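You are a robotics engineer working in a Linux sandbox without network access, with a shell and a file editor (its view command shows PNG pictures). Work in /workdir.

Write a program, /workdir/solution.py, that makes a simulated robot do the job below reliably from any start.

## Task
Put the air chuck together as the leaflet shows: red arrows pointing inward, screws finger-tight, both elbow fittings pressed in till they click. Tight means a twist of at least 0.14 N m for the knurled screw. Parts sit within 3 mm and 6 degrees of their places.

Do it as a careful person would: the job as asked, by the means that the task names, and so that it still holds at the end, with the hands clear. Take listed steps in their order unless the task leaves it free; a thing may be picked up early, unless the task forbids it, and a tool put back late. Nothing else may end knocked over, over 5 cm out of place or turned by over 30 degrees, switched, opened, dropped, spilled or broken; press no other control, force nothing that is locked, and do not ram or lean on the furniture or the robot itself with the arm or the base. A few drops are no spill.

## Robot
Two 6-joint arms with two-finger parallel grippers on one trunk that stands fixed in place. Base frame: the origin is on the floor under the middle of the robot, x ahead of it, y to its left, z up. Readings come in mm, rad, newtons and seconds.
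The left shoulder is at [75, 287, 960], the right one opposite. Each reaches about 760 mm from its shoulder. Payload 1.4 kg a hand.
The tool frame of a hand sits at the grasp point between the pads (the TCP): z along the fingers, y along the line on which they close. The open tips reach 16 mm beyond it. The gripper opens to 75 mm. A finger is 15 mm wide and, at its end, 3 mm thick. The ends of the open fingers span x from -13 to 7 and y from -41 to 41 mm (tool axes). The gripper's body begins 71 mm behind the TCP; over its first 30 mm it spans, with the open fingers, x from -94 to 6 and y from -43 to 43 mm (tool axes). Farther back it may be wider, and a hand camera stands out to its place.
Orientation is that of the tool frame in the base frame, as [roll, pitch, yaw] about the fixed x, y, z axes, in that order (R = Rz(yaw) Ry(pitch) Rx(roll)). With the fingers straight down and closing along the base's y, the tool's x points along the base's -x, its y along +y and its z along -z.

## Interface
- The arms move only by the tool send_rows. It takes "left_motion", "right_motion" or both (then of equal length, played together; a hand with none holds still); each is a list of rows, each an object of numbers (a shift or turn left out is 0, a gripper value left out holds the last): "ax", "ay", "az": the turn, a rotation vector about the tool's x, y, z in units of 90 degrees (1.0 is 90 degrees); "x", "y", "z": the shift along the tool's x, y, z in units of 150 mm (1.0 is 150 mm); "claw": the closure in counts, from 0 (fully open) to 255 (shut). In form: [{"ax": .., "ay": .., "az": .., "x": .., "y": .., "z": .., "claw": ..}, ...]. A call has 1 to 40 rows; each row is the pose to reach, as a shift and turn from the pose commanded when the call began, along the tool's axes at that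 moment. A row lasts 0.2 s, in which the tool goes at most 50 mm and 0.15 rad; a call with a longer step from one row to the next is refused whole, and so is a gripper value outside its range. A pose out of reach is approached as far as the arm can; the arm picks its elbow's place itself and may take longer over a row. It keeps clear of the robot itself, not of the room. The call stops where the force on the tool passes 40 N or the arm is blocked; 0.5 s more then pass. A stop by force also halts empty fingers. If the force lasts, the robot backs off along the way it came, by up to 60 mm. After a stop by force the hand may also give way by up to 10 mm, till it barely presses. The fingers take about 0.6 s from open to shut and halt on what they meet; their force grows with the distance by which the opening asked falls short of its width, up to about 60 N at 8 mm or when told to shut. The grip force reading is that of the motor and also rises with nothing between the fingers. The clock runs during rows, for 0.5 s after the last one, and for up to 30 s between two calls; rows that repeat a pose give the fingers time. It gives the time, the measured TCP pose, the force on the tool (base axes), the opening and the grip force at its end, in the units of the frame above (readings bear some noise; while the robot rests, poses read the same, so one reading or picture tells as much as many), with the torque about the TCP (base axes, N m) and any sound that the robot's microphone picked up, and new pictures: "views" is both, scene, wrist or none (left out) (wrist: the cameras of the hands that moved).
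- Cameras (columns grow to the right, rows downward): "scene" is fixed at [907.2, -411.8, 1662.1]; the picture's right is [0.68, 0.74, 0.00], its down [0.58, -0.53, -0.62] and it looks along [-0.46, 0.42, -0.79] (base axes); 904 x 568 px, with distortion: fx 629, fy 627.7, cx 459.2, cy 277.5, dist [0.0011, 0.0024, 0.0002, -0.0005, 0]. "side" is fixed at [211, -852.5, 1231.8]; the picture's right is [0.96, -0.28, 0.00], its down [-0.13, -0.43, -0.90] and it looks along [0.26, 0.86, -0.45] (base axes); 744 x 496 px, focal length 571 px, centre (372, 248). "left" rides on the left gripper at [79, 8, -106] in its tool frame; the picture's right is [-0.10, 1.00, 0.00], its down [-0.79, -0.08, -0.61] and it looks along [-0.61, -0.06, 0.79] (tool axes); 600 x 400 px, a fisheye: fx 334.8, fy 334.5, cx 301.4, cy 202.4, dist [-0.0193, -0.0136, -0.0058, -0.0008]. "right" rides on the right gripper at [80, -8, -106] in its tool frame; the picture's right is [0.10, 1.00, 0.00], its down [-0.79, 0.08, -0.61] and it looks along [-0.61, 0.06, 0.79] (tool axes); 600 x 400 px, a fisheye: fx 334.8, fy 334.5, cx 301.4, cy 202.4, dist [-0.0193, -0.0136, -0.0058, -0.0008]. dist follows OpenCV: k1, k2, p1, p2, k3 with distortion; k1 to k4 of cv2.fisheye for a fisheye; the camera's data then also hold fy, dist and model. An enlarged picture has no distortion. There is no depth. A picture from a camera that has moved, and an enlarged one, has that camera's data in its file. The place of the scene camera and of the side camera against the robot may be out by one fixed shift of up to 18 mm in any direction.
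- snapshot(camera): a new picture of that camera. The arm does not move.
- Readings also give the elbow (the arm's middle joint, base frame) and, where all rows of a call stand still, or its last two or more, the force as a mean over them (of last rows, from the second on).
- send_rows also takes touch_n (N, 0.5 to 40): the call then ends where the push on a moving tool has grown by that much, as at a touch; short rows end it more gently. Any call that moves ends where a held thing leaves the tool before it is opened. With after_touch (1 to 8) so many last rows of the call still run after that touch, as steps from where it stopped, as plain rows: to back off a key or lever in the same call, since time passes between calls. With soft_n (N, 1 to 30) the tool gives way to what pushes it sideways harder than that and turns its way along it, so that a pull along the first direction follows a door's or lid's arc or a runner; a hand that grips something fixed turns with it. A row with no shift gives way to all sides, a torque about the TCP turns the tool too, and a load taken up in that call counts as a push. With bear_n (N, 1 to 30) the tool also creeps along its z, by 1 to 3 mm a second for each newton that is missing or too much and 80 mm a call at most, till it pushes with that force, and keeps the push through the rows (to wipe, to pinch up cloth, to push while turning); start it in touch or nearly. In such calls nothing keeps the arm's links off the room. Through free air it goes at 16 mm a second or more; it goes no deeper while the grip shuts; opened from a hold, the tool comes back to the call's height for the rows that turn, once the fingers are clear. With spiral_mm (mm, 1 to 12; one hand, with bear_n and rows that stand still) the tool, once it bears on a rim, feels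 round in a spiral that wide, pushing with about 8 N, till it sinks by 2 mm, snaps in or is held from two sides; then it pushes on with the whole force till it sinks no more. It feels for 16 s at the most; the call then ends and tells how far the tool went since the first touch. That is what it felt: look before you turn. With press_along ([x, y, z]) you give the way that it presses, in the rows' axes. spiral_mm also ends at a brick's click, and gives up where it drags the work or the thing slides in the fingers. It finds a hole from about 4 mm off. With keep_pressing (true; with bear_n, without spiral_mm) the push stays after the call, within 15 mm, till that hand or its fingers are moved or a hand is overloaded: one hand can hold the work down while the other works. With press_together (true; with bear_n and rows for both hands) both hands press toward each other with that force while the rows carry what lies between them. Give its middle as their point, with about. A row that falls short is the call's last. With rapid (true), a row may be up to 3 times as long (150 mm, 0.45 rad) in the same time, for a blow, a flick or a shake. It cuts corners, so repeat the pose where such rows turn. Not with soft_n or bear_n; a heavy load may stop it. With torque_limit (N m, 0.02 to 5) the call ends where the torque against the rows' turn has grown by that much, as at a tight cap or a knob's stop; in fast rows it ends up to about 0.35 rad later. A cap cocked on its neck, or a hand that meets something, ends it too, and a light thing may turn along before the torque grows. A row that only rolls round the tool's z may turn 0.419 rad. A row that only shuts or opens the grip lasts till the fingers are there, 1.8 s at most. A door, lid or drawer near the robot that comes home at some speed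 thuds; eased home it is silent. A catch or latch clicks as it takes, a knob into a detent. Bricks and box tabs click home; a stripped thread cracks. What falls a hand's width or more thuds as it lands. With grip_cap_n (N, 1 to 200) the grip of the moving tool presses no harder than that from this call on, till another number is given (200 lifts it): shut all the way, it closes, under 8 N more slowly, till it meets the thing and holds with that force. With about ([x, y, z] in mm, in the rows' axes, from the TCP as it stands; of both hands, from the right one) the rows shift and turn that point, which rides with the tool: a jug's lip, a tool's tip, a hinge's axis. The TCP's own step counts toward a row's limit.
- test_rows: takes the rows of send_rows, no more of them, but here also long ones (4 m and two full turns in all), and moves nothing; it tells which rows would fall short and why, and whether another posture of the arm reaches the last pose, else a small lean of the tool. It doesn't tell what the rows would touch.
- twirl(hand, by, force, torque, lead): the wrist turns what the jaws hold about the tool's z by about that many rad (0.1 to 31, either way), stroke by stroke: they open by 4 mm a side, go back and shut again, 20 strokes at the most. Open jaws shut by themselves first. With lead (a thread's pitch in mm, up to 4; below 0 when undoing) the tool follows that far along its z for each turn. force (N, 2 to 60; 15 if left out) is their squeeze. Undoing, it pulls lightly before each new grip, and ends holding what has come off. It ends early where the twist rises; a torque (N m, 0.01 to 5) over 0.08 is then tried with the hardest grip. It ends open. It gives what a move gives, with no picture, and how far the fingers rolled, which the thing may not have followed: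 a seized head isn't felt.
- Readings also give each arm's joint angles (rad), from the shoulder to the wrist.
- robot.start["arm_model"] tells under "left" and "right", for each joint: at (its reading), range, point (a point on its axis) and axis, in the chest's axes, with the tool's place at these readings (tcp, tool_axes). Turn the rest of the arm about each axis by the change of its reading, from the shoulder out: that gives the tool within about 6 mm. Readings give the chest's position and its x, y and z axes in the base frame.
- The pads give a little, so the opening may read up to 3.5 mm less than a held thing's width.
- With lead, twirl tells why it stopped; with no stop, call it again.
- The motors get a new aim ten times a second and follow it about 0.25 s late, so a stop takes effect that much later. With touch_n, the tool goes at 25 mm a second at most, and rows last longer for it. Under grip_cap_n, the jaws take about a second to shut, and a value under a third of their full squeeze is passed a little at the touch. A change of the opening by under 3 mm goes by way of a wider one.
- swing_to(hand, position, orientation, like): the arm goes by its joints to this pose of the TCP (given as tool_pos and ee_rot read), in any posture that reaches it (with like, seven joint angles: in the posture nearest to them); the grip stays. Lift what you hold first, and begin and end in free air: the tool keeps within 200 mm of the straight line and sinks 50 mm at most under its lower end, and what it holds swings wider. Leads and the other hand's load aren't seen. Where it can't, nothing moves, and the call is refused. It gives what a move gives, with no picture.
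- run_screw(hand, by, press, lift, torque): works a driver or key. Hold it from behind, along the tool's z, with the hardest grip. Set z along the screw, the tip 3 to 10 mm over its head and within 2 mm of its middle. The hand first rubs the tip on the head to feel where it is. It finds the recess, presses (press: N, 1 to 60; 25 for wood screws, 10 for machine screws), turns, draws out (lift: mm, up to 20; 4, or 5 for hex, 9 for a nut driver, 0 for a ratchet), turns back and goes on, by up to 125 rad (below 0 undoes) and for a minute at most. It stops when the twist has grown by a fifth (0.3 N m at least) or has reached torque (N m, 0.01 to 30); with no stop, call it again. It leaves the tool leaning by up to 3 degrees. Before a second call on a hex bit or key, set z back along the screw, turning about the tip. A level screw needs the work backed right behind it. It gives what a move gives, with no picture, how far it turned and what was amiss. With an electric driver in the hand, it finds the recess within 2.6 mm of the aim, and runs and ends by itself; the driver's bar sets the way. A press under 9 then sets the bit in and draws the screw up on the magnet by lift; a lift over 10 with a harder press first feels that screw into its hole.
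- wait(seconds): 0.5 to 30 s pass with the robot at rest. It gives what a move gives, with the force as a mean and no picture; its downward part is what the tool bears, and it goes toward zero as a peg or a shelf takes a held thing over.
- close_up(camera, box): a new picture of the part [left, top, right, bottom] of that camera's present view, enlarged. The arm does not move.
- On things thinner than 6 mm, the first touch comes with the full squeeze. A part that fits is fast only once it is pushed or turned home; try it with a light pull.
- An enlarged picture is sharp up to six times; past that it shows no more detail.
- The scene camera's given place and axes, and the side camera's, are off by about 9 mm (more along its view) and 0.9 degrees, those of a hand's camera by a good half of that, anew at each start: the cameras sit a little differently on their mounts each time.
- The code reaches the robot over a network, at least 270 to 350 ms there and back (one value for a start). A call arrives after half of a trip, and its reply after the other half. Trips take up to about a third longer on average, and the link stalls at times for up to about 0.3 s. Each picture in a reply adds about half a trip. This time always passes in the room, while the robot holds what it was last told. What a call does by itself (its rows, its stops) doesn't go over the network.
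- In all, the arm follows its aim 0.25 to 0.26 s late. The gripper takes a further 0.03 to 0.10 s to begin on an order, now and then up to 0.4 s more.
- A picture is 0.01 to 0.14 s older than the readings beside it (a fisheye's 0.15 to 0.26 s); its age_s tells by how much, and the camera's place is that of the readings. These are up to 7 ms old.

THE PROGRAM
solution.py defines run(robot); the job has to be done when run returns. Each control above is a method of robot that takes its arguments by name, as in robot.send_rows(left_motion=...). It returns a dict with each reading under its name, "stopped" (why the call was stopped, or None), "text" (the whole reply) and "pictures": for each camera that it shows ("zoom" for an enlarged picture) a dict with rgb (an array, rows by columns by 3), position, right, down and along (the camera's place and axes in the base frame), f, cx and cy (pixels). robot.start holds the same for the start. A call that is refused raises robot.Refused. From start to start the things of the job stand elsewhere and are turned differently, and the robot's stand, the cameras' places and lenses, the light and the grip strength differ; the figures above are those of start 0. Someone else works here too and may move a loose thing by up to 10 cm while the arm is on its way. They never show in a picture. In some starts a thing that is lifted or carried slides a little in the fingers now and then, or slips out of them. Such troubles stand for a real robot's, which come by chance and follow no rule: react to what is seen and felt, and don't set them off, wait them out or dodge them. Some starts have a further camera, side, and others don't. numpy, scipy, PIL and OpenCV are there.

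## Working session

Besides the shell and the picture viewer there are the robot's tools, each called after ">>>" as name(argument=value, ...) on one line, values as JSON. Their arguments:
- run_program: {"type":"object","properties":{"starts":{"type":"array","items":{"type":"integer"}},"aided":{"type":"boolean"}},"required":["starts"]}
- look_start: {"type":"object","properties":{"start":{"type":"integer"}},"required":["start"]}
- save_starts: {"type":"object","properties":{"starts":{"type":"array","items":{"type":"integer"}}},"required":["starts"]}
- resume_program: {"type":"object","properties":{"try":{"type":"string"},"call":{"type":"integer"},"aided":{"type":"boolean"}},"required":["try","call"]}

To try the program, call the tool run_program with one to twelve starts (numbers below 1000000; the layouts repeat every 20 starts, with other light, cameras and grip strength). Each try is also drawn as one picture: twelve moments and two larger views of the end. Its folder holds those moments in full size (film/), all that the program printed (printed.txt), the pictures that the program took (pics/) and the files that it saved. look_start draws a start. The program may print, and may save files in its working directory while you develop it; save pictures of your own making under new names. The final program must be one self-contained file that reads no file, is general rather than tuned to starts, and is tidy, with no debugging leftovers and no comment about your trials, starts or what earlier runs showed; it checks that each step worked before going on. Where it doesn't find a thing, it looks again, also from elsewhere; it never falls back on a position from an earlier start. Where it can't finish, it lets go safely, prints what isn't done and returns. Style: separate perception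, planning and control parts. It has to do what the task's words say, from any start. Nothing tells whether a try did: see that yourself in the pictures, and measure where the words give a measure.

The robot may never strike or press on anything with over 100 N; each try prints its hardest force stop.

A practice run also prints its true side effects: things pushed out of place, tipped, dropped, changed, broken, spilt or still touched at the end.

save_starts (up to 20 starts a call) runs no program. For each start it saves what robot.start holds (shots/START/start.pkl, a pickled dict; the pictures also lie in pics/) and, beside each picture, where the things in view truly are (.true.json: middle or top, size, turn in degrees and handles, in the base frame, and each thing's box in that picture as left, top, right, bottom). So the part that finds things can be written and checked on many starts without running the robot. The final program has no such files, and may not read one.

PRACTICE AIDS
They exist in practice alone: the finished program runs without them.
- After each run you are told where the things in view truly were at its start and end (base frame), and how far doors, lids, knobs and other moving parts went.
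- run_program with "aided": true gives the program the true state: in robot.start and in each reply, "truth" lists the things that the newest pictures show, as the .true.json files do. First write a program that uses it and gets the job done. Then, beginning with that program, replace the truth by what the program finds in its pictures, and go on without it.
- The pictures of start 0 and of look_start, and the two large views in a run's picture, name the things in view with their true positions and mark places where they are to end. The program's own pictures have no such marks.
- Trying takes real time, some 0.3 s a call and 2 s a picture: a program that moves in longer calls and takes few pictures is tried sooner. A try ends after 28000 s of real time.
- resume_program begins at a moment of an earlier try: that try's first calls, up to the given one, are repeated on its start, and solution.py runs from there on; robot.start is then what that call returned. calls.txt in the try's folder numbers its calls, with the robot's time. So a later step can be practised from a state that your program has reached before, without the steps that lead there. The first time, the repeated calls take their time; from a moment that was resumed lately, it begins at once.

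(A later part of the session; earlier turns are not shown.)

```bash
cd /workdir; cat src/h_handle.py src/h_screw.py
```

```text
# ======================================================================================
# Handling: taking a part up, bringing it over its seat, and setting it in
# ======================================================================================


class Handler:
    def __init__(self, cell):
        self.cell = cell

    def look_at(self, hand, thing, span):
        """Measures a loose thing anew with the hand's own camera, unless too much of it is hidden from there."""
        shape = thing.kind.shape
        if share_shown(hand.camera[:3, 3], shape, thing.T, self.cell.solids(thing)) < (0.4 if span > 4 else 0.75):
            say(' hidden', span)  #DBG
            return
        view = self.cell.view(hand, ring_of_points(thing.middle, shape.radius + span + 4, (-12, 12)))
        others = [level_solid(thing.ground - 1)] + self.cell.solids(thing)
        fit = refine(view, thing.kind, thing.T, others, span, 10 if span > 4 else 0, 3, 2 if thing.astray else 0.7)
        say(' look', thing.kind.name, 'share %.2f' % fit.share, fit.count, 'moved', fit.T[:3, 3] - thing.T[:3, 3], 'yaw %.1f' % yaw_of(fit.T))  #DBG
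        shot('look', view, [(shape, fit.T)], others)  #DBG
        if fit.share < 0.5:
            self.cell.miss(thing)
            raise Failure(f'the {thing.kind.name} is not where it was')
        turn = norm(rotvec(fit.T @ inv(thing.T))) / DEG
        thing.update(fit, view.camera[:3, 3])
        if turn > 20:
            raise Failure(f'the {thing.kind.name} lies turned')

    def take(self, thing, move):
        """Grips a loose thing and lifts it."""
        cell, kind, hold, grip = self.cell, thing.kind, move.grip.hold, move.grip.T
        hand, opening = cell.hand(move.grip.side), hold.width + 2 * move.start.spare
        thing.T = planned = move.start.T

        def tool(lift=0.0):
            level = pose(thing.T[:3, 3], yawed(yaw_of(thing.T @ inv(planned))) @ planned[:3, :3])
            return shifted(level @ grip, UP * lift)

        cell.travel(hand, tool(55), min(opening + 20, 75))
        self.look_at(hand, thing, 8)
        hand.move(tool(25), opening)
        for tries in range(5):
            hand.move(tool(), pace=0.2, free=not thing.astray)
            too_high = hand.T[2, 3] - tool()[2, 3]
            self.look_at(hand, thing, 3)
            off = hand.T[:3, :3].T @ (tool()[:3, 3] - hand.T[:3, 3])
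            say(' grasp off', off, rotvec(inv(hand.T) @ tool()) / DEG)  #DBG
            if norm(off) < 2.0 + 0.4 * tries:
                break
            if tries and min(too_high, hand.T[2, 3] - tool()[2, 3]) > 3.5:
                tips = apply(hand.T, [(1, side * (hand.width / 2 + 2), 14) for side in (1, -1)])
                thing.bumps += [(Post(), pose(tip)) for tip in tips]
                raise Failure(f'something is in the way beside the {kind.name}')
            hand.rise(6)
        else:
            raise Failure(f'the fingers do not get to the {kind.name}')
        hand.set_jaws(0, kind.squeeze)
        say(' gripped', hand.width)  #DBG
        if not hold.spans(hand.width):
            thing.astray = True
            cell.miss(thing)
            raise Failure(f'the {kind.name} is not in the fingers')
        cell.loose.remove(thing)
        seen = inv(hand.T) @ thing.T
        square = turned(inv(grip), [0, rotvec(seen @ grip)[1], 0], hold.tip)
        hand.load = Thing(kind, shifted(square, (apply(seen, hold.point) - hold.tip) * [1, 0, 1]))
        hand.rise(32)

    def set_down(self, hand, T, spare, rest=None):
        """Stands the carried part on the bench in the pose T, from which it may topple into the pose rest."""
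        rest = T if rest is None else rest
        self.cell.travel(hand, shifted(T, UP * 16) @ inv(hand.load.T))
        hand.move(shifted(T, UP * 3) @ inv(hand.load.T), pace=0.15)
        hand.press(hand.load.middle, 1.2, 0.8 * bool(hand.load.kind.proud), (T - hand.carried)[:3, 3] * UP)
        say(' set down', untwist(inv(T) @ hand.carried) * [1, 1, 1, 57, 57, 57])  #DBG
        hand.relax()
        self.let_go(hand, shifted(rest, (hand.carried - T)[:3, 3] * [1, 1, 0]), spare, 35)

    def both_views(self, hand, centre, radius):
        """Views of the carried part by its own camera and, if it finds the chuck from somewhere, by the other."""
        cell, watcher, eyes = self.cell, hand.other, []
        views = [cell.register(hand, centre, radius)]
        for tries in range(3):
            try:
                if tries:
                    cell.watch(watcher, hand.load.kind.shape, hand.carried, hand.camera[:3, 3], eyes)
                eyes.append(watcher.camera[:3, 3])
                return views + [cell.register(watcher, centre, radius)]
            except NotSeen:
                continue
        return views

    def measure(self, hand):
        """Measures the carried part against the chuck."""
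        cell, load = self.cell, hand.load
        centre = apply(hand.carried, load.kind.shape.middle)
        radius = max(load.kind.shape.radius + 14, 55)
        views = self.both_views(hand, centre - UP * 8, radius)
        for view in views:
            view.blockers = hand.solids[:1] + hand.other.solids[:1]
        prior = prior_about(hand.carried, hand.T @ pose(FINGERTIP), [2, 0.5, 2], [3, 3, 3] if load.kind.big else [1, 3, 1])
        starts = [hand.carried]
        fit = fit_shape(views, load.kind.shape, hand.carried, prior, 2.5, cell.solids())
        if fit.share < 0.65:
            starts = [shifted(turned(hand.carried, hand.T[:3, 1] * a * DEG, apply(hand.T, FINGERTIP)), hand.T[:3, :3] @ d)
                      for a in (-8, 0, 8) for d in ((0, 0, 0), (3, 0, 0), (-3, 0, 0), (0, 0, 3), (0, 0, -3))]
            fits = [fit_shape(views, load.kind.shape, hand.carried, prior / 4, 3, cell.solids(), T) for T in starts]
            fit = max([fit, *fits], key=lambda f: f.share)
        say(' measure share %.2f' % fit.share, fit.count, 'change', untwist(inv(hand.carried) @ fit.T) * [1, 1, 1, 57, 57, 57])  #DBG
        for view in views:  #DBG
            shot('measure', view, [(load.kind.shape, fit.T), view.chuck], cell.solids()[1:])  #DBG
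        if fit.share < 0.4:
            raise Failure(f'the {load.kind.name} is not seen in the fingers')
        load.T = inv(hand.T) @ fit.T

    def landing(self, hand, foot, height):
        """Where a point of the tool comes down to this height if the shoulder alone moves; and the Jacobian."""
        point = apply(hand.T, foot)
        J = hand.linkage.jacobian(hand.q + hand.model.values[:6], point)[:3]
        return point + J[:, 1] * (height - point[2]) / J[2, 1], J - np.outer(J[:, 1], J[2] / J[2, 1]), J

    def approach(self, hand, mouth, gap=5.0):
        """Brings the part gap mm over the pose mouth, on the line along which the shoulder alone lowers it."""
        for _ in range(3):
            J = hand.linkage.jacobian(hand.joints(mouth @ inv(hand.load.T)), mouth[:3, 3])[:3, 1]
            over = shifted(mouth, J / J[2] * gap)
            if hand.carried[2, 3] < over[2, 3] + 5:
                hand.rise(over[2, 3] + 8 - hand.carried[2, 3])
            hand.move(over @ inv(hand.load.T), pace=0.2)
            off, turn = self.errors(hand, mouth)
            say(' approach off', off, 'turn', turn, 'height %.1f' % (hand.carried[2, 3] - mouth[2, 3]))  #DBG
            if norm(off) < 3 and norm(turn) < 1.5 and hand.carried[2, 3] > mouth[2, 3] + 1.2:
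                return

    def errors(self, hand, mouth):
        """By how much the part would miss the pose mouth: level shift (mm) and turn (degrees)."""
        aim = apply(mouth, hand.load.kind.foot)
        return (aim - self.landing(hand, hand.foot, aim[2])[0])[:2], rotvec(mouth @ inv(hand.carried)) / DEG

    def trim(self, hand, mouth, play=0.7):
        """Turns two wrist joints a little, till the part would come down on the pose mouth."""
        for _ in range(4):
            off = self.errors(hand, mouth)[0]
            say('  trim off', off)  #DBG
            if norm(off) < play:
                return
            J = self.landing(hand, hand.foot, mouth[2, 3])[1][:2, 3:5]
            step = np.linalg.solve(J.T @ J + 100 * np.eye(2), J.T @ off)
            step[np.abs(step) * np.linalg.norm(J, axis=0) < play / 2] = 0
            hand.nudge(np.r_[0, 0, 0, step, 0])

    def land(self, hand, height):
        """Lowers the part to this height with the shoulder alone."""
        J = self.landing(hand, hand.foot, height)[2]
        hand.nudge(np.eye(6)[1] * (height - hand.carried[2, 3]) / J[2, 1], free=False)

    def enter(self, hand, mouth):
        """Sways the part on the rim of its seat; returns whether it has sunk in."""
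        for sway in (0.4, 1.0, 1.8):
            off = hand.short_of(mouth)
            hand.press(hand.foot, 1.8, sway, [*off[:2], min(off[2], 0)])
            say(' swayed', -hand.short_of(mouth) @ mouth[:3, :3], rotvec(inv(mouth) @ hand.carried) / DEG)  #DBG
            if hand.short_of(mouth)[2] > 2.2:
                return True
        return False

    def bed(self, hand, goal):
        """Pushes a part that has entered its seat down to the pose goal; returns whether it is there."""
        for force in (1.5, 2.5, 4.0):
            off = hand.short_of(goal)
            hand.press(hand.foot, force, 0.3 * force, [*off[:2], min(off[2], 0)])
            say(' bedded', apply(inv(goal), hand.carried[:3, 3]), rotvec(inv(goal) @ hand.carried) / DEG)  #DBG
            if hand.short_of(goal)[2] > -1.5:
                break
        return hand.short_of(goal)[2] > -2

    def unwedge(self, hand, goal, way):
        """Lifts a slide that a finger has followed into its notch, and moves it on to where the finger cannot."""
        hand.relax()
        for _ in range(3):
            if hand.short_of(goal)[2] > -0.7:
                hand.rise(hand.short_of(goal)[2] + 2.5)
        hand.move(shifted(hand.T, way * (max(hand.short_of(goal) @ way, 0) + 2)), pace=0.15, free=False)
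        say(' unwedged', apply(inv(goal), hand.carried[:3, 3]))  #DBG

    def snug(self, hand, goal, way):
        """Pushes a bedded part along a level way, against the wall that lies just beyond the pose goal."""
        def wedged():
            return hand.load.kind is SLIDE and hand.short_of(goal)[2] > 2

        for force in (1.5, 2.0, 3.0, 4.0):
            if wedged():
                self.unwedge(hand, goal, way)
            missing = max(hand.short_of(goal) @ way, 0)
            hand.press(hand.foot, 0.7, shift=way * (missing + 2.5), aside=way * force)
            say(' snug', apply(inv(goal), hand.carried[:3, 3]), rotvec(inv(goal) @ hand.carried) / DEG)  #DBG
            if hand.short_of(goal) @ way < 0 and not wedged():
                return

    def stations(self, hand, seat, hold):
        """The pose in which the part enters its seat, and that in which it is let go, with the fingers over the chuck.

        A part that is held at one side leans, so that its far side is down already.
        """
        kind, goal = hand.load.kind, seat
        short = max(hold.short + hold.point[2] - apply(inv(hand.load.T), hold.tip)[2], 0) if hold.short else 0
        if kind is RING:
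            far = apply(seat, -hold.point * [1, 1, 0])
            goal, short = turned(seat, np.cross(unit(seat[:3, 3] - far), UP) * short / (2 * norm(hold.point[:2])), far), 0
        return shifted(goal, UP * kind.depth - seat[:3, :3] @ hold.snug), shifted(goal, UP * short)

    def insert(self, hand, seat, hold):
        """Sets the carried part into its seat, as far as the fingers let it go without force."""
        cell, kind, snug = self.cell, hand.load.kind, seat[:3, :3] @ hold.snug
        rim = cell.level(0) if kind is SPRING else seat[2, 3] + kind.depth
        over = shifted(self.stations(hand, seat, hold)[0], UP * (rim - seat[2, 3] - kind.depth + 16))
        cell.travel(hand, over @ inv(hand.load.T))
        cell.watch(hand.other, kind.shape, hand.carried, hand.camera[:3, 3])
        for _ in range(4):
            self.measure(hand)
            mouth, goal = self.stations(hand, seat, hold)
            self.approach(hand, mouth)
            if kind is SPRING:
                cell.register(hand, apply(hand.carried, (0, 0, 45)), 70)
            else:
                self.measure(hand)
            self.trim(hand, mouth)
            self.land(hand, mouth[2, 3] - 1.5)
            say(' landed', -hand.short_of(mouth) @ mouth[:3, :3], rotvec(inv(goal) @ hand.carried) / DEG)  #DBG
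            done = self.enter(hand, mouth) and self.bed(hand, shifted(goal, UP * kind.proud - snug))
            if done and snug.any():
                self.snug(hand, goal, unit(snug))
            hand.relax()
            if done:
                return
            hand.rise(over[2, 3] - hand.carried[2, 3])
        raise Failure(f'the {kind.name} does not go in')

    def click_in(self, hand):
        """Pushes a fitting that stands in its port harder and harder, till it clicks."""
        hand.heard = ''
        for force in (12, 15, 19, 24):
            reply = hand.press(hand.foot, force)
            say(' click?', force, apply(inv(self.cell.body), hand.carried[:3, 3]), reply[hand.side + '_force'], hand.heard)  #DBG
            hand.load.fast = 'snap' in hand.heard or 'click' in hand.heard
            hand.relax()
            if hand.load.fast:
                return

    def let_go(self, hand, T, spare, rise):
        """Leaves the part in the pose T: opens the fingers by spare mm a side and lifts them off."""
        thing, hand.load = hand.load, None
        thing.T, thing.handed = T, True
        self.cell.loose.append(thing)
        hand.relax()
        hand.set_jaws(hand.width + 1 + 2 * spare)
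        hand.rise(rise)

    def withdraw(self, hand):
        """Brings a hand up and out of trouble, with the part that it holds."""
        if hand.shut and not hand.load:
            hand.set_jaws(hand.width + 9)
        lowest = min(apply(hand.T, FINGERTIP)[2], hand.carried[2, 3] if hand.load else np.inf)
        if lowest < self.cell.level(35):
            hand.rise(min(self.cell.level(40) - lowest, 70))

    def inspect(self, hand, thing):
        """Measures a thing at its seat from two sides; if it is out of place, then as it lies."""
        cell, kind = self.cell, thing.kind
        views, others = cell.sights(hand, thing), cell.solids(thing)
        starts = [shifted(thing.T, UP * z) for z in np.arange(0, kind.depth + 2, 2.5)]
        if kind is SLIDE:
            starts += [thing.T @ flat(x, 0, 0, yaw) for x in (0, -4, -8) for yaw in (0, 180)]
        fit = max((fit_part(views, kind, T, spread(2, 3), 2.5, others) for T in starts), key=lambda f: f.share)
        say(' INSPECT', kind.name, len(views), 'share %.2f' % fit.share, fit.count, untwist(inv(thing.T) @ fit.T) * [1, 1, 1, 57, 57, 57])  #DBG
        for view in views:  #DBG
            shot('inspect', view, [(kind.shape, fit.T), view.chuck], others[1:])  #DBG
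        if fit.share < 0.55:
            cell.miss(thing)
            raise Failure(f'the {kind.name} is not seen at its seat')
        return fit.T


class Screwing:
    """Runs a knurled screw that stands in its hole down with the fingers, stroke by stroke, till it is tight."""

    HOLD, OPEN = Hold((0, 0, 23), 0, 20), 29
    TIGHT = 0.18

    def __init__(self, cell, screw):
        self.cell, self.screw, self.T = cell, screw, screw.T
        strokes = plan_strokes(cell.models, self.HOLD, self.T, cell.solids(screw))
        say('strokes', strokes)  #DBG
        if strokes is None:
            raise Failure('there is no room to turn the screw')
        side, tilt, self.first, self.last = strokes
        self.hand, self.grip = cell.hand(side), grip_pose(self.HOLD, tilt)

    def tool(self, heading):
        return pose(self.T[:3, 3], yawed(heading)) @ self.grip

    def arc(self, heading):
        """Joint angles round the screw, from where the hand is to this heading."""
        now = heading_of(self.hand.T)
        headings = np.linspace(now, heading, int(abs(heading - now) / 5) + 2)[1:]
        return [within_limits(self.hand.joints(self.tool(h))) for h in headings]

    def height(self):
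        """How far the screw stands above its seat; None if it does not show."""
        cell, shape = self.cell, SCREW.shape
        try:
            view = cell.register(self.hand, apply(self.T, (0, 0, 15)), 55, [(shape, self.T)])
        except NotSeen:
            return None
        fits = [fit_shape(view, shape, shifted(self.T, UP * z), spread([0.3, 0.3, 3], 1), 2.5, cell.solids(self.screw))
                for z in (0, 3, 6)]
        fit = max(fits, key=lambda f: f.share)
        say('  screw at %.2f' % fit.share, apply(inv(self.T), fit.T[:3, 3]))  #DBG
        if fit.share < 0.65: shot('screw', view, [(shape, fit.T), view.chuck])  #DBG
        return fit.T[2, 3] - self.T[2, 3] if fit.share > 0.5 else None

    def turn(self, start, end, pace, **options):
        """Grips the head and turns it between two headings; returns the twist read, or None if stopped."""
        hand = self.hand
        hand.poise(self.tool(start))
        hand.set_jaws(0)
        try:
            twist = hand.wring(self.arc(end), 2.0, pace, **options)
        except Stopped:
            twist = None
        say(' turn', start, '%.0f' % heading_of(hand.T), 'width', hand.width, 'twist', twist, apply(hand.T, FINGERTIP) - apply(self.T, self.HOLD.point))  #DBG
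        hand.relax()
        hand.set_jaws(self.OPEN)
        return twist

    def is_tight(self):
        """Compares the twist of a short turn of the head with that of the same turn with open fingers."""
        hand, start = self.hand, (self.first + self.last) / 2 + 10
        hand.follow(self.arc(start))
        idle = hand.wring(self.arc(start - 20), 0.0, 0.2)
        hand.follow(self.arc(start))
        twist = self.turn(start, start - 20, 0.2)
        say(' proof', idle, twist)  #DBG
        return twist is not None and twist - idle > self.TIGHT

    def run_down(self):
        cell, hand = self.cell, self.hand
        cell.park(hand.other)
        cell.travel(hand, shifted(self.tool(self.first), UP * 22), self.OPEN)
        hand.move(self.tool(self.first), pace=0.2)
        stopped = False
        for _ in range(26):
            height = self.height()
            self.screw.fast |= height is not None and height < SCREW.proud - 3
            if stopped if height is None else height < (0.7 if stopped else 0.15):
                if self.is_tight():
                    self.screw.fast = True
                    hand.rise(25)
                    return
                hand.follow(self.arc(self.first))
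            limit = {'torque_limit': self.TIGHT} if height is None or height < 1.3 else {}
            stopped = self.turn(self.first, self.last, 0.7, **limit) is None
            hand.follow(self.arc(self.first))
        raise Failure('the screw does not get tight')
```

```bash
cd /workdir; cat src/i_job.py; cat dev/build.py; cat dev/x11.py; cat dev/h.py
```

```text
# ======================================================================================
# The job
# ======================================================================================

# The leaflet's steps, in stages of parts that stay in sight together: each with its seat in the chuck body's frame.
STAGES = [[(SPRING, flat(*at, -49)) for at in Body.POCKETS],
          [(PISTON, flat(0, 0, -29))],
          [(SLIDE, flat(0, 0, 0, yaw) @ flat(41.3, 0, -12.7)) for yaw in (90, -90)] + [(RING, flat(0, 0, Body.STEP))],
          [(COVER, flat(0, 0, 0))],
          [(SCREW, flat(*at, -7)) for at in Body.SCREW_HOLES],
          [(BLOCK, flat(0, 0, 0, yaw) @ flat(42, 0, 5)) for yaw in (0, 90, -90, 180)]
          + [(ELBOW, flat(*at, Body.MANIFOLD)) for at in Body.PORTS]]


class Seat:
    """The place of one part in the chuck, and the thing that has been fitted there."""

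    def __init__(self, cell, kind, place):
        self.cell, self.kind, self.place, self.thing = cell, kind, place, None

    @property
    def T(self):
        return self.cell.body @ self.place

    def holds(self, T, slack=1.0):
        """Whether a part in the pose T is in this seat; a screw need only stand in its hole."""
        off, turn = self.kind.misfit(T, self.T)
        if self.kind is SCREW:
            off[2] -= np.clip(off[2], 0, self.kind.proud)
        return norm(off) < (1.7 if self.kind is SLIDE else 2.2) * slack and turn < 4.8 * slack


class Job:
    """Fills the seats in the leaflet's order. setbacks are the grips that have gone wrong for the present seat."""

    def __init__(self, cell):
        self.cell, self.finder, self.handler = cell, Finder(cell), Handler(cell)
        self.stages = [[Seat(cell, *seat) for seat in stage] for stage in STAGES]
        self.hand, self.move, self.setbacks = cell.left, None, []

    # ---- choosing

    def pick(self, seat):
        """The loose part for a seat: one that is in it already, else one that has been moved, else the nearest."""
        return min(self.finder.find(seat.kind),
                   key=lambda thing: (not seat.holds(thing.T), not thing.astray, not thing.handed, abs(thing.T[1, 3])))

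    def spot(self, kind):
        """A free place on the bench before the chuck."""
        return np.array([self.cell.body[0, 3] - 150 - max(kind.shape.radius, 35), 0, self.cell.level(Body.BENCH)])

    def stops(self, thing):
        """The ways in which a part can be put down there, to be gripped anew."""
        cell, kind = self.cell, thing.kind
        solids = cell.solids(thing) + [level_solid(cell.level(Body.BENCH)), (Slab(999, 110), pose((0, 0, cell.level(TRAY))))]
        poses = [flat(0, 0, 0, yaw) for yaw in range(0, kind.period or 1, 15) if not (kind.big or kind.proud)]
        if thing.tumbled:
            poses += [flat(0, 0, 0, yaw) @ T for T in kind.tumbles for yaw in range(0, 360, 30)]
        return [Place(kind, shifted(T, self.spot(kind)), solids, 30) for T in poses]

    def plan(self, thing, seat):
        """The next move that takes a thing toward a seat."""
        cell, kind = self.cell, thing.kind
        grips = all_grips(cell.models, kind, range(-122, 233, 6) if thing.tumbled else range(-20 * thing.astray, 57, 4))
        for grip in grips:
            grip.cost += 0.25 * sum(map(grip.resembles, self.setbacks))
        near = cell.solids(thing) + [level_solid(thing.ground)] + thing.bumps
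        goal = Place(kind, seat.T, cell.solids(thing), kind.depth + (55 if kind is SPRING else 14), seat=True)
        for solids in [near + [cell.trays_round(*thing.solid)]] * thing.astray + [near]:
            for most in (3,) if thing.tumbled else (0, 1, 2)[not thing.handed:]:
                start = Place(kind, thing.T, solids, 30)
                move = plan_route(kind, grips, start, goal, self.stops(thing), most, 18 * thing.tumbled)
                if move:
                    g = move.grip; say('PLAN', kind.name, g.side, move.last, 'tilt %.0f hd %.0f %.0f' % (g.tilt, heading_of(move.start.T @ g.T), heading_of(move.end.T @ g.T)), g.hold.point, g.hold.width, 'spare %.1f %.1f' % (move.start.spare, move.end.spare), 'up', move.start.T[:3, 2].round(1), move.arrival[:3, 2].round(1))  #DBG
                    return move
        checkpoint(cell, 'nogrip%d' % _N['calls'])  #DBG
        cell.miss(thing)
        raise Failure(f'no grip takes the {kind.name} to its seat')

    # ---- single steps

    def deliver(self):
        """Takes the carried part to the end of the present move and leaves it there."""
        hand, end, kind = self.hand, self.move.end, self.hand.load.kind
        if self.move.last:
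            self.handler.insert(hand, end.T, self.move.grip.hold)
            if kind is ELBOW:
                self.handler.click_in(hand)
            self.handler.let_go(hand, end.T, end.spare, kind.depth + (50 if kind is SPRING else 25))
        else:
            self.handler.set_down(hand, self.move.arrival, end.spare, end.T)

    def put_aside(self):
        """Puts the carried part back where it was taken or, if that was in the chuck, on the bench."""
        T, kind = self.move.start.T, self.hand.load.kind
        if clearance(T[None, :3, 3], [(BODY, self.cell.body)]) < 22:
            T = flat(*self.spot(kind) - UP * kind.points[:, 2].min(), yaw_of(self.hand.carried))
        self.handler.set_down(self.hand, T, self.move.start.spare)

    def secure(self, thing, seat):
        """Checks a part that should be in its seat, and runs it down if it is a screw."""
        cell = self.cell
        thing.T = seat.T
        T = self.handler.inspect(self.hand, thing)
        if not seat.holds(T, 2 if thing.fast else 1):
            thing.T, thing.astray = T, True
            raise (Hopeless if thing.fast else Failure)(f'the {thing.kind.name} is not in its place')
        if thing.kind is SCREW:
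            Screwing(cell, thing).run_down()
        cell.loose.remove(thing)
        cell.fitted.append(thing)
        seat.thing = thing

    def advance(self, seat):
        """Takes the next step toward filling a seat; returns whether it is filled."""
        if not self.hand.load:
            thing = self.pick(seat)
            if seat.holds(thing.T):
                self.secure(thing, seat)
                return True
            self.move = self.plan(thing, seat)
            self.hand = self.cell.hand(self.move.grip.side)
            self.handler.take(thing, self.move)
        self.deliver()
        return False

    def prepare(self):
        self.cell.calibrate()
        self.finder.survey(self.cell.left, KINDS[:4])
        self.finder.survey(self.cell.right, KINDS[4:])
        return True

    # ---- going on after a failure

    def free_hands(self):
        """Takes note of a part that has left the fingers, and brings both hands up."""
        hand = self.hand
        if hand.load and not self.move.grip.hold.spans(hand.width):
            say('LOST', hand.load.kind.name, hand.carried[:3, 3], hand.width, hand.heard)  #DBG
            lost = Thing(hand.load.kind, hand.carried)
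            lost.astray, hand.load = True, None
            self.cell.missing.append(lost)
        for hand in self.cell.hands:
            self.handler.withdraw(hand)

    def recover(self):
        self.free_hands()
        if self.hand.load and self.setbacks.count(self.move.grip) > 1:
            self.put_aside()
        while self.cell.missing:
            self.finder.trace(self.cell.missing[-1])
            self.cell.missing.pop()

    def persist(self, step, tries):
        """Repeats a step till it returns true, and sets things right after each failure."""
        failure, self.move, self.setbacks = None, None, []
        for _ in range(tries):
            try:
                if failure:
                    self.recover()
                failure = None
                if step():
                    return
            except Hopeless:
                raise
            except (Failure, np.linalg.LinAlgError) as error:
                say('FAILURE', error)  #DBG
                failure = error
                self.setbacks += [self.move.grip] if self.move else []
        raise Hopeless(failure or 'a part takes too many moves')

    # ---- the whole

    def fill(self, seat):
        """Fills a seat, or checks it again if it has been filled; returns whether a part had to be moved."""
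        say('=== SEAT', seat.kind.name, seat.place[:3, 3], 'again' if seat.thing else '')  #DBG
        if seat.thing:
            self.cell.fitted.remove(seat.thing)
            self.cell.loose.append(seat.thing)
            seat.thing = None
        self.persist(lambda: self.advance(seat), 18)
        checkpoint(self.cell, 'n%d' % len(self.cell.fitted))  #DBG
        return self.move is not None

    def assemble(self, stage):
        """Fills a stage's seats, and looks again at each part that a later move may have disturbed."""
        waiting = list(stage)
        for _ in range(4 * len(stage)):
            seat = waiting.pop(0)
            if self.fill(seat):
                waiting += [other for other in stage if other.thing and other not in (seat, *waiting) and not other.thing.fast]
            if not waiting:
                return
        raise Hopeless('parts keep leaving their seats')

    def finish(self):
        """Leaves nothing in the fingers and takes both hands away."""
        self.free_hands()
        if self.hand.load:
            self.put_aside()
        for hand in self.cell.hands:
            self.cell.park(hand)

    def run(self):
        try:
            self.persist(self.prepare, 3)
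            for stage in self.stages:
                self.assemble(stage)
        except Hopeless as reason:
            print(f'Stopped: {reason}.')
        for _ in range(3):
            try:
                self.finish()
                break
            except Failure as reason:
                print(f'The hands are not clear yet: {reason}.')
        missing = [seat.kind.name for stage in self.stages for seat in stage if not seat.thing]
        print('Not fitted: ' + ', '.join(missing) + '.' if missing else 'The chuck is assembled.')


def run(robot):
    Job(Cell(robot)).run()
"""build.py [files] [cp=runs/X/cp_name.pkl] | final"""
import sys,glob,base64,zlib,pickle
src=''.join(open(f).read() for f in sorted(glob.glob('/workdir/src/*.py')));state={}
if sys.argv[1:]==['final']: src=''.join(l for l in src.splitlines(True) if not l.rstrip().endswith('#DBG'))
else:
    src+=open('/workdir/dev/h.py').read()
    for f in sys.argv[1:]:
        if f.startswith('cp='):
            raw=open(f[3:],'rb').read();state[f[3:]]=base64.b64encode(zlib.compress(raw)).decode();print(f,'resume at call',pickle.loads(raw)['calls'])
        else: src+='\n'+open(f).read()
    src+='\nSTATE=%r\n'%state
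open('/workdir/solution.py','w').write(src);compile(src,'solution.py','exec');print(len(src.splitlines()),'lines')
LIMIT=8000
def exp(cell):
    Job(cell).run()


# ---- development harness (not part of the final program)
import pickle,traceback,base64,zlib,time as _time,os
np.set_printoptions(precision=2,suppress=True,linewidth=220)
_f=open('log.txt','w');_N=dict(calls=0,t=0,pic=0,t0=_time.time());VIEWS=[];TRACE=[]
def say(*a,sep=' '): print('[%d %.0f]'%(_N['calls'],_N['t']),*a,sep=sep,file=_f,flush=True)
class Counted:
    def __init__(s,r): s.r=r;s.start=r.start;s.Refused=r.Refused
    def __getattr__(s,k):
        if k.startswith('__'): raise AttributeError(k)
        def call(**kw):
            if _time.time()-_N['t0']>LIMIT: raise RuntimeError('real time is up')
            _N['calls']+=1;r=getattr(s.r,k)(**kw);_N['t']=r.get('t',_N['t'])
            odd=[l for l in r.get('text','').splitlines() if not l.startswith(('t:','left_','right_','chest ','left joints','right joints'))]
            if odd and k not in('close_up','snapshot'): say('TEXT',str(odd).replace('; the commanded pose is now the measured one',''))
            return r
        return call
def shot(tag,view,items,others=()):
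    _N['pic']+=1;im=np.ascontiguousarray(np.clip((view.rgb/255.)**.75*255,0,255).astype('u1'))
    for it,col in zip(items,[(255,0,255),(0,255,0)]+[(0,255,255),(255,255,0)]*20):
        P,D,W=visible_edges(view,*it,[i for i in items if i is not it]+list(others))
        for u in view.project(apply(it[1],P)): cv2.circle(im,(int(u[0]*16),int(u[1]*16)),13,col,-1,cv2.LINE_AA,4)
    cv2.imwrite('s%03d.jpg'%_N['pic'],im[...,::-1],[cv2.IMWRITE_JPEG_QUALITY,85]);say('   shot',_N['pic'],tag)
    pk=lambda L:[(type(s).__name__,getattr(s,'width',None),T) for s,T in L]
    VIEWS.append(dict(n=_N['pic'],tag=tag,jpg=cv2.imencode('.jpg',view.rgb,[cv2.IMWRITE_JPEG_QUALITY,95])[1].tobytes(),f=view.f,centre=view.centre,camera=view.camera,blockers=pk(view.blockers),items=pk(items),others=pk(others)))
_HK=('q','aim','leads','way','fix','width','shut','adrift')
def _th(t): return t and (t.kind.name,{k:v for k,v in vars(t).items() if k not in('kind','bumps')})
def _un(t):
    if not t: return None
    o=Thing([k for k in KINDS if k.name==t[0]][0],None);vars(o).update(t[1]);return o
def checkpoint(cell,name):
    s=dict(calls=_N['calls'],cell={k:v for k,v in vars(cell).items() if k not in('left','right','hands','loose','fitted','missing')},missing=[_th(t) for t in cell.missing],loose=[_th(t) for t in cell.loose],fitted=[_th(t) for t in cell.fitted],
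        hands=[dict({k:getattr(h,k) for k in _HK},lens=h.lens,frame=h.frame,mount=h.model.nominal_mount,values=h.model.values,load=_th(h.load)) for h in cell.hands])
    pickle.dump(s,open('cp_%s.pkl'%name,'wb'));say('CHECKPOINT',name,'real %.0f cpu %.0f'%(_time.time()-_N['t0'],_time.process_time()))
def restore(robot):
    global CPNAME
    L={k:pickle.loads(zlib.decompress(base64.b64decode(v))) for k,v in STATE.items()}
    CPNAME=min(L,key=lambda k:sum(norm(d['q']-np.delete(robot.start[side+'_joint angles'],2)) for side,d in zip(('left','right'),L[k]['hands'])))
    s=L[CPNAME];cell=Cell.__new__(Cell);vars(cell).update(s['cell']);_N['calls']=s['calls'];hs=[]
    for side,d in zip(('left','right'),s['hands']):
        h=Hand.__new__(Hand);h.robot,h.side=robot,side;h.model=ArmModel(side,d['mount']);h.model.values=d['values'];h.linkage=h.model.linkage;h.lens,h.frame=d['lens'],d['frame']
        for k in _HK: setattr(h,k,d[k])
        h.load=_un(d['load']);h.heard='';hs.append(h)
    cell.left,cell.right=cell.hands=tuple(hs);hs[0].other,hs[1].other=hs[1],hs[0]
    cell.missing=[_un(t) for t in s['missing']];cell.loose=[_un(t) for t in s['loose']];cell.fitted=[_un(t) for t in s['fitted']];return cell
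def run(robot):
    robot=Counted(robot)
    try: exp(restore(robot) if STATE else Cell(robot))
    except Exception: say(traceback.format_exc());print(traceback.format_exc().splitlines()[-1])
    pickle.dump(TRACE,open('trace.pkl','wb'));pickle.dump(VIEWS,open('views.pkl','wb'))
LAYOUTS={0: [619, 408, 595, -257, 642, 214], 1: [587, 424, 606, -246, 633, 262], 2: [640, 416, 633, -264, 624, 209], 3: [689, 373, 638, -250, 622, 204], 4: [613, 404, 615, -223, 612, 224], 5: [553, 417, 604, -233, 609, 217], 6: [675, 409, 611, -258, 637, 213], 7: [674, 404, 629, -220, 630, 245], 8: [589, 405, 646, -252, 623, 211], 9: [587, 417, 651, -244, 653, 227], 10: [597, 391, 630, -225, 624, 209], 11: [638, 426, 633, -235, 646, 230], 12: [687, 386, 605, -275, 668, 195], 13: [628, 386, 627, -221, 628, 216], 14: [640, 403, 594, -254, 598, 235], 15: [621, 396, 601, -244, 569, 233], 16: [644, 387, 651, -253, 628, 203], 17: [660, 390, 644, -252, 616, 214], 18: [637, 396, 619, -281, 620, 225], 19: [658, 384, 623, -247, 641, 221]}
def which(cell):
    def cost(v): return sum(min([norm(t.T[:2,3]-cell.body[:2,3]+[565,0]-v[2*i:2*i+2]) for t in cell.loose if t.kind is k]+[50]) for i,k in enumerate((PISTON,COVER,RING)))
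    return min(LAYOUTS,key=lambda k:cost(LAYOUTS[k]))
def snap_state(cell): return dict(body=cell.body,loose=[_th(t) for t in cell.loose],fitted=[_th(t) for t in cell.fitted])
def job_of(cell):
    J=Job(cell)
    for st in J.stages:
        for seat in st: seat.thing=next((t for t in cell.fitted if t.kind is seat.kind and seat.holds(t.T)),None)
    return J
DROPS={}
_take=Handler.take
def _take_and_drop(self,thing,move):
    _take(self,thing,move);L=DROPS.get(thing.kind.name)
    u=L.pop(0) if L else None
    if u is None: return
    hand=self.cell.hand(move.grip.side)
    def drop():
        say('FORCED DROP',thing.kind.name,u,hand.carried[:3,3]);hand.play([hand.aim]*4,min(hand.width+14,75),grip_cap_n=200);hand.play([hand.aim]*3,0);raise Stopped('the held thing left the tool')
    if u==0: drop()
    def follow(path,*a,**k):
        del hand.follow;hand.follow(path[:max(int(len(path)*u),1)],*a,**k);drop()
    hand.follow=follow
Handler.take=_take_and_drop
LIMIT=3000
```

```bash
cd /workdir; sed -n 1,60p src/d_shapes.py; grep -n "^class \|^def " src/d_shapes.py; grep -h "click?" runs/028_start*/log.txt | awk '{print $4, $NF}' | sort | uniq -c | sort -rn | head; cat dev/ed.py
```

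```text
# ======================================================================================
# Perception: the parts as the leaflet draws them
# ======================================================================================


def shades(rgb):
    return np.sqrt(rgb + 4) * 16


def greenness(rgb):
    r, g, b = np.moveaxis(rgb, -1, 0)
    return np.clip((g - np.maximum(r, b)) / (g + 12) * 500, 0, 90)[..., None]


def filled_greenness(rgb):
    """Greenness with the gaps between a spring's coils closed."""
    disc = cv2.getStructuringElement(cv2.MORPH_ELLIPSE, (21, 21))
    return cv2.morphologyEx(cv2.blur(greenness(rgb), (3, 3)), cv2.MORPH_CLOSE, disc)[..., None]


def redness(rgb):
    r, g, b = np.moveaxis(rgb, -1, 0)
    return np.clip(((r - 1.6 * g) / (r + 12) + np.minimum(b - 0.8 * g, 0) / (r + 12) * 2) * 300, 0, 90)[..., None]


def is_green(rgb):
    return greenness(rgb)[..., 0] > 30


def is_red(rgb):
    return redness(rgb)[..., 0] > 20


def is_yellow(rgb):
    return (rgb[..., 1] > 1.35 * rgb[..., 2] + 4) & (rgb[..., 0] > 0.9 * rgb[..., 1])


def is_dark(rgb):
    return rgb.max(-1) < 0.75 * np.median(rgb.max(-1))


def is_grey(rgb):
    return rgb.min(-1) > 0.75 * rgb.max(-1) - 3


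def is_white(rgb):
    return is_grey(rgb) & (rgb.min(-1) > 0.95 * np.median(rgb.max(-1)))


class Shape:
    """Edges that show in a picture, true to within rough mm, and the solid that hides what lies behind it."""

    cue = staticmethod(shades)
    rough = 0.12

    def __init__(self, middle, radius):
        self.middle, self.radius = np.array(middle, float), radius
        self.curves = []

7:def shades(rgb):
11:def greenness(rgb):
16:def filled_greenness(rgb):
22:def redness(rgb):
27:def is_green(rgb):
31:def is_red(rgb):
35:def is_yellow(rgb):
39:def is_dark(rgb):
43:def is_grey(rgb):
47:def is_white(rgb):
51:class Shape:
101:def brick(side, z, low, high, chamfer=0.0):
107:def well(side, z, top, chamfer, bottom=-999.0):
112:def oblong(x, y, half_x, half_y):
117:def rectangle(x0, x1, y0, y1, z):
121:def facing(P, D, inward, eye):
126:class Body(Shape):
181:class Spring(Shape):
202:class Piston(Shape):
218:class Slide(Shape):
236:class Ring(Shape):
258:class Cover(Shape):
281:class Screw(Shape):
299:class Block(Shape):
316:class Elbow(Shape):
337:class Group(Shape):
353:class Gripper(Shape):
385:class Fingertips(Shape):
399:class Post(Shape):
409:class Slab(Shape):
     16 12 snap
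      6 15 snap
      2 12 10.9]
      1 12 11.7]
      1 12 11.6]
      1 12 11.3]
      1 12 11.1]
def sub(f,*pairs):
    s=open('/workdir/src/'+f).read()
    for a,b in zip(pairs[::2],pairs[1::2]):
        assert s.count(a)==1,(f,a,s.count(a))
        s=s.replace(a,b)
    open('/workdir/src/'+f,'w').write(s)
def cut(f,a,b,new):
    s=open('/workdir/src/'+f).read();i=s.index(a);j=s.index(b,i+1) if b else len(s);open('/workdir/src/'+f,'w').write(s[:i]+new+s[j:])
```

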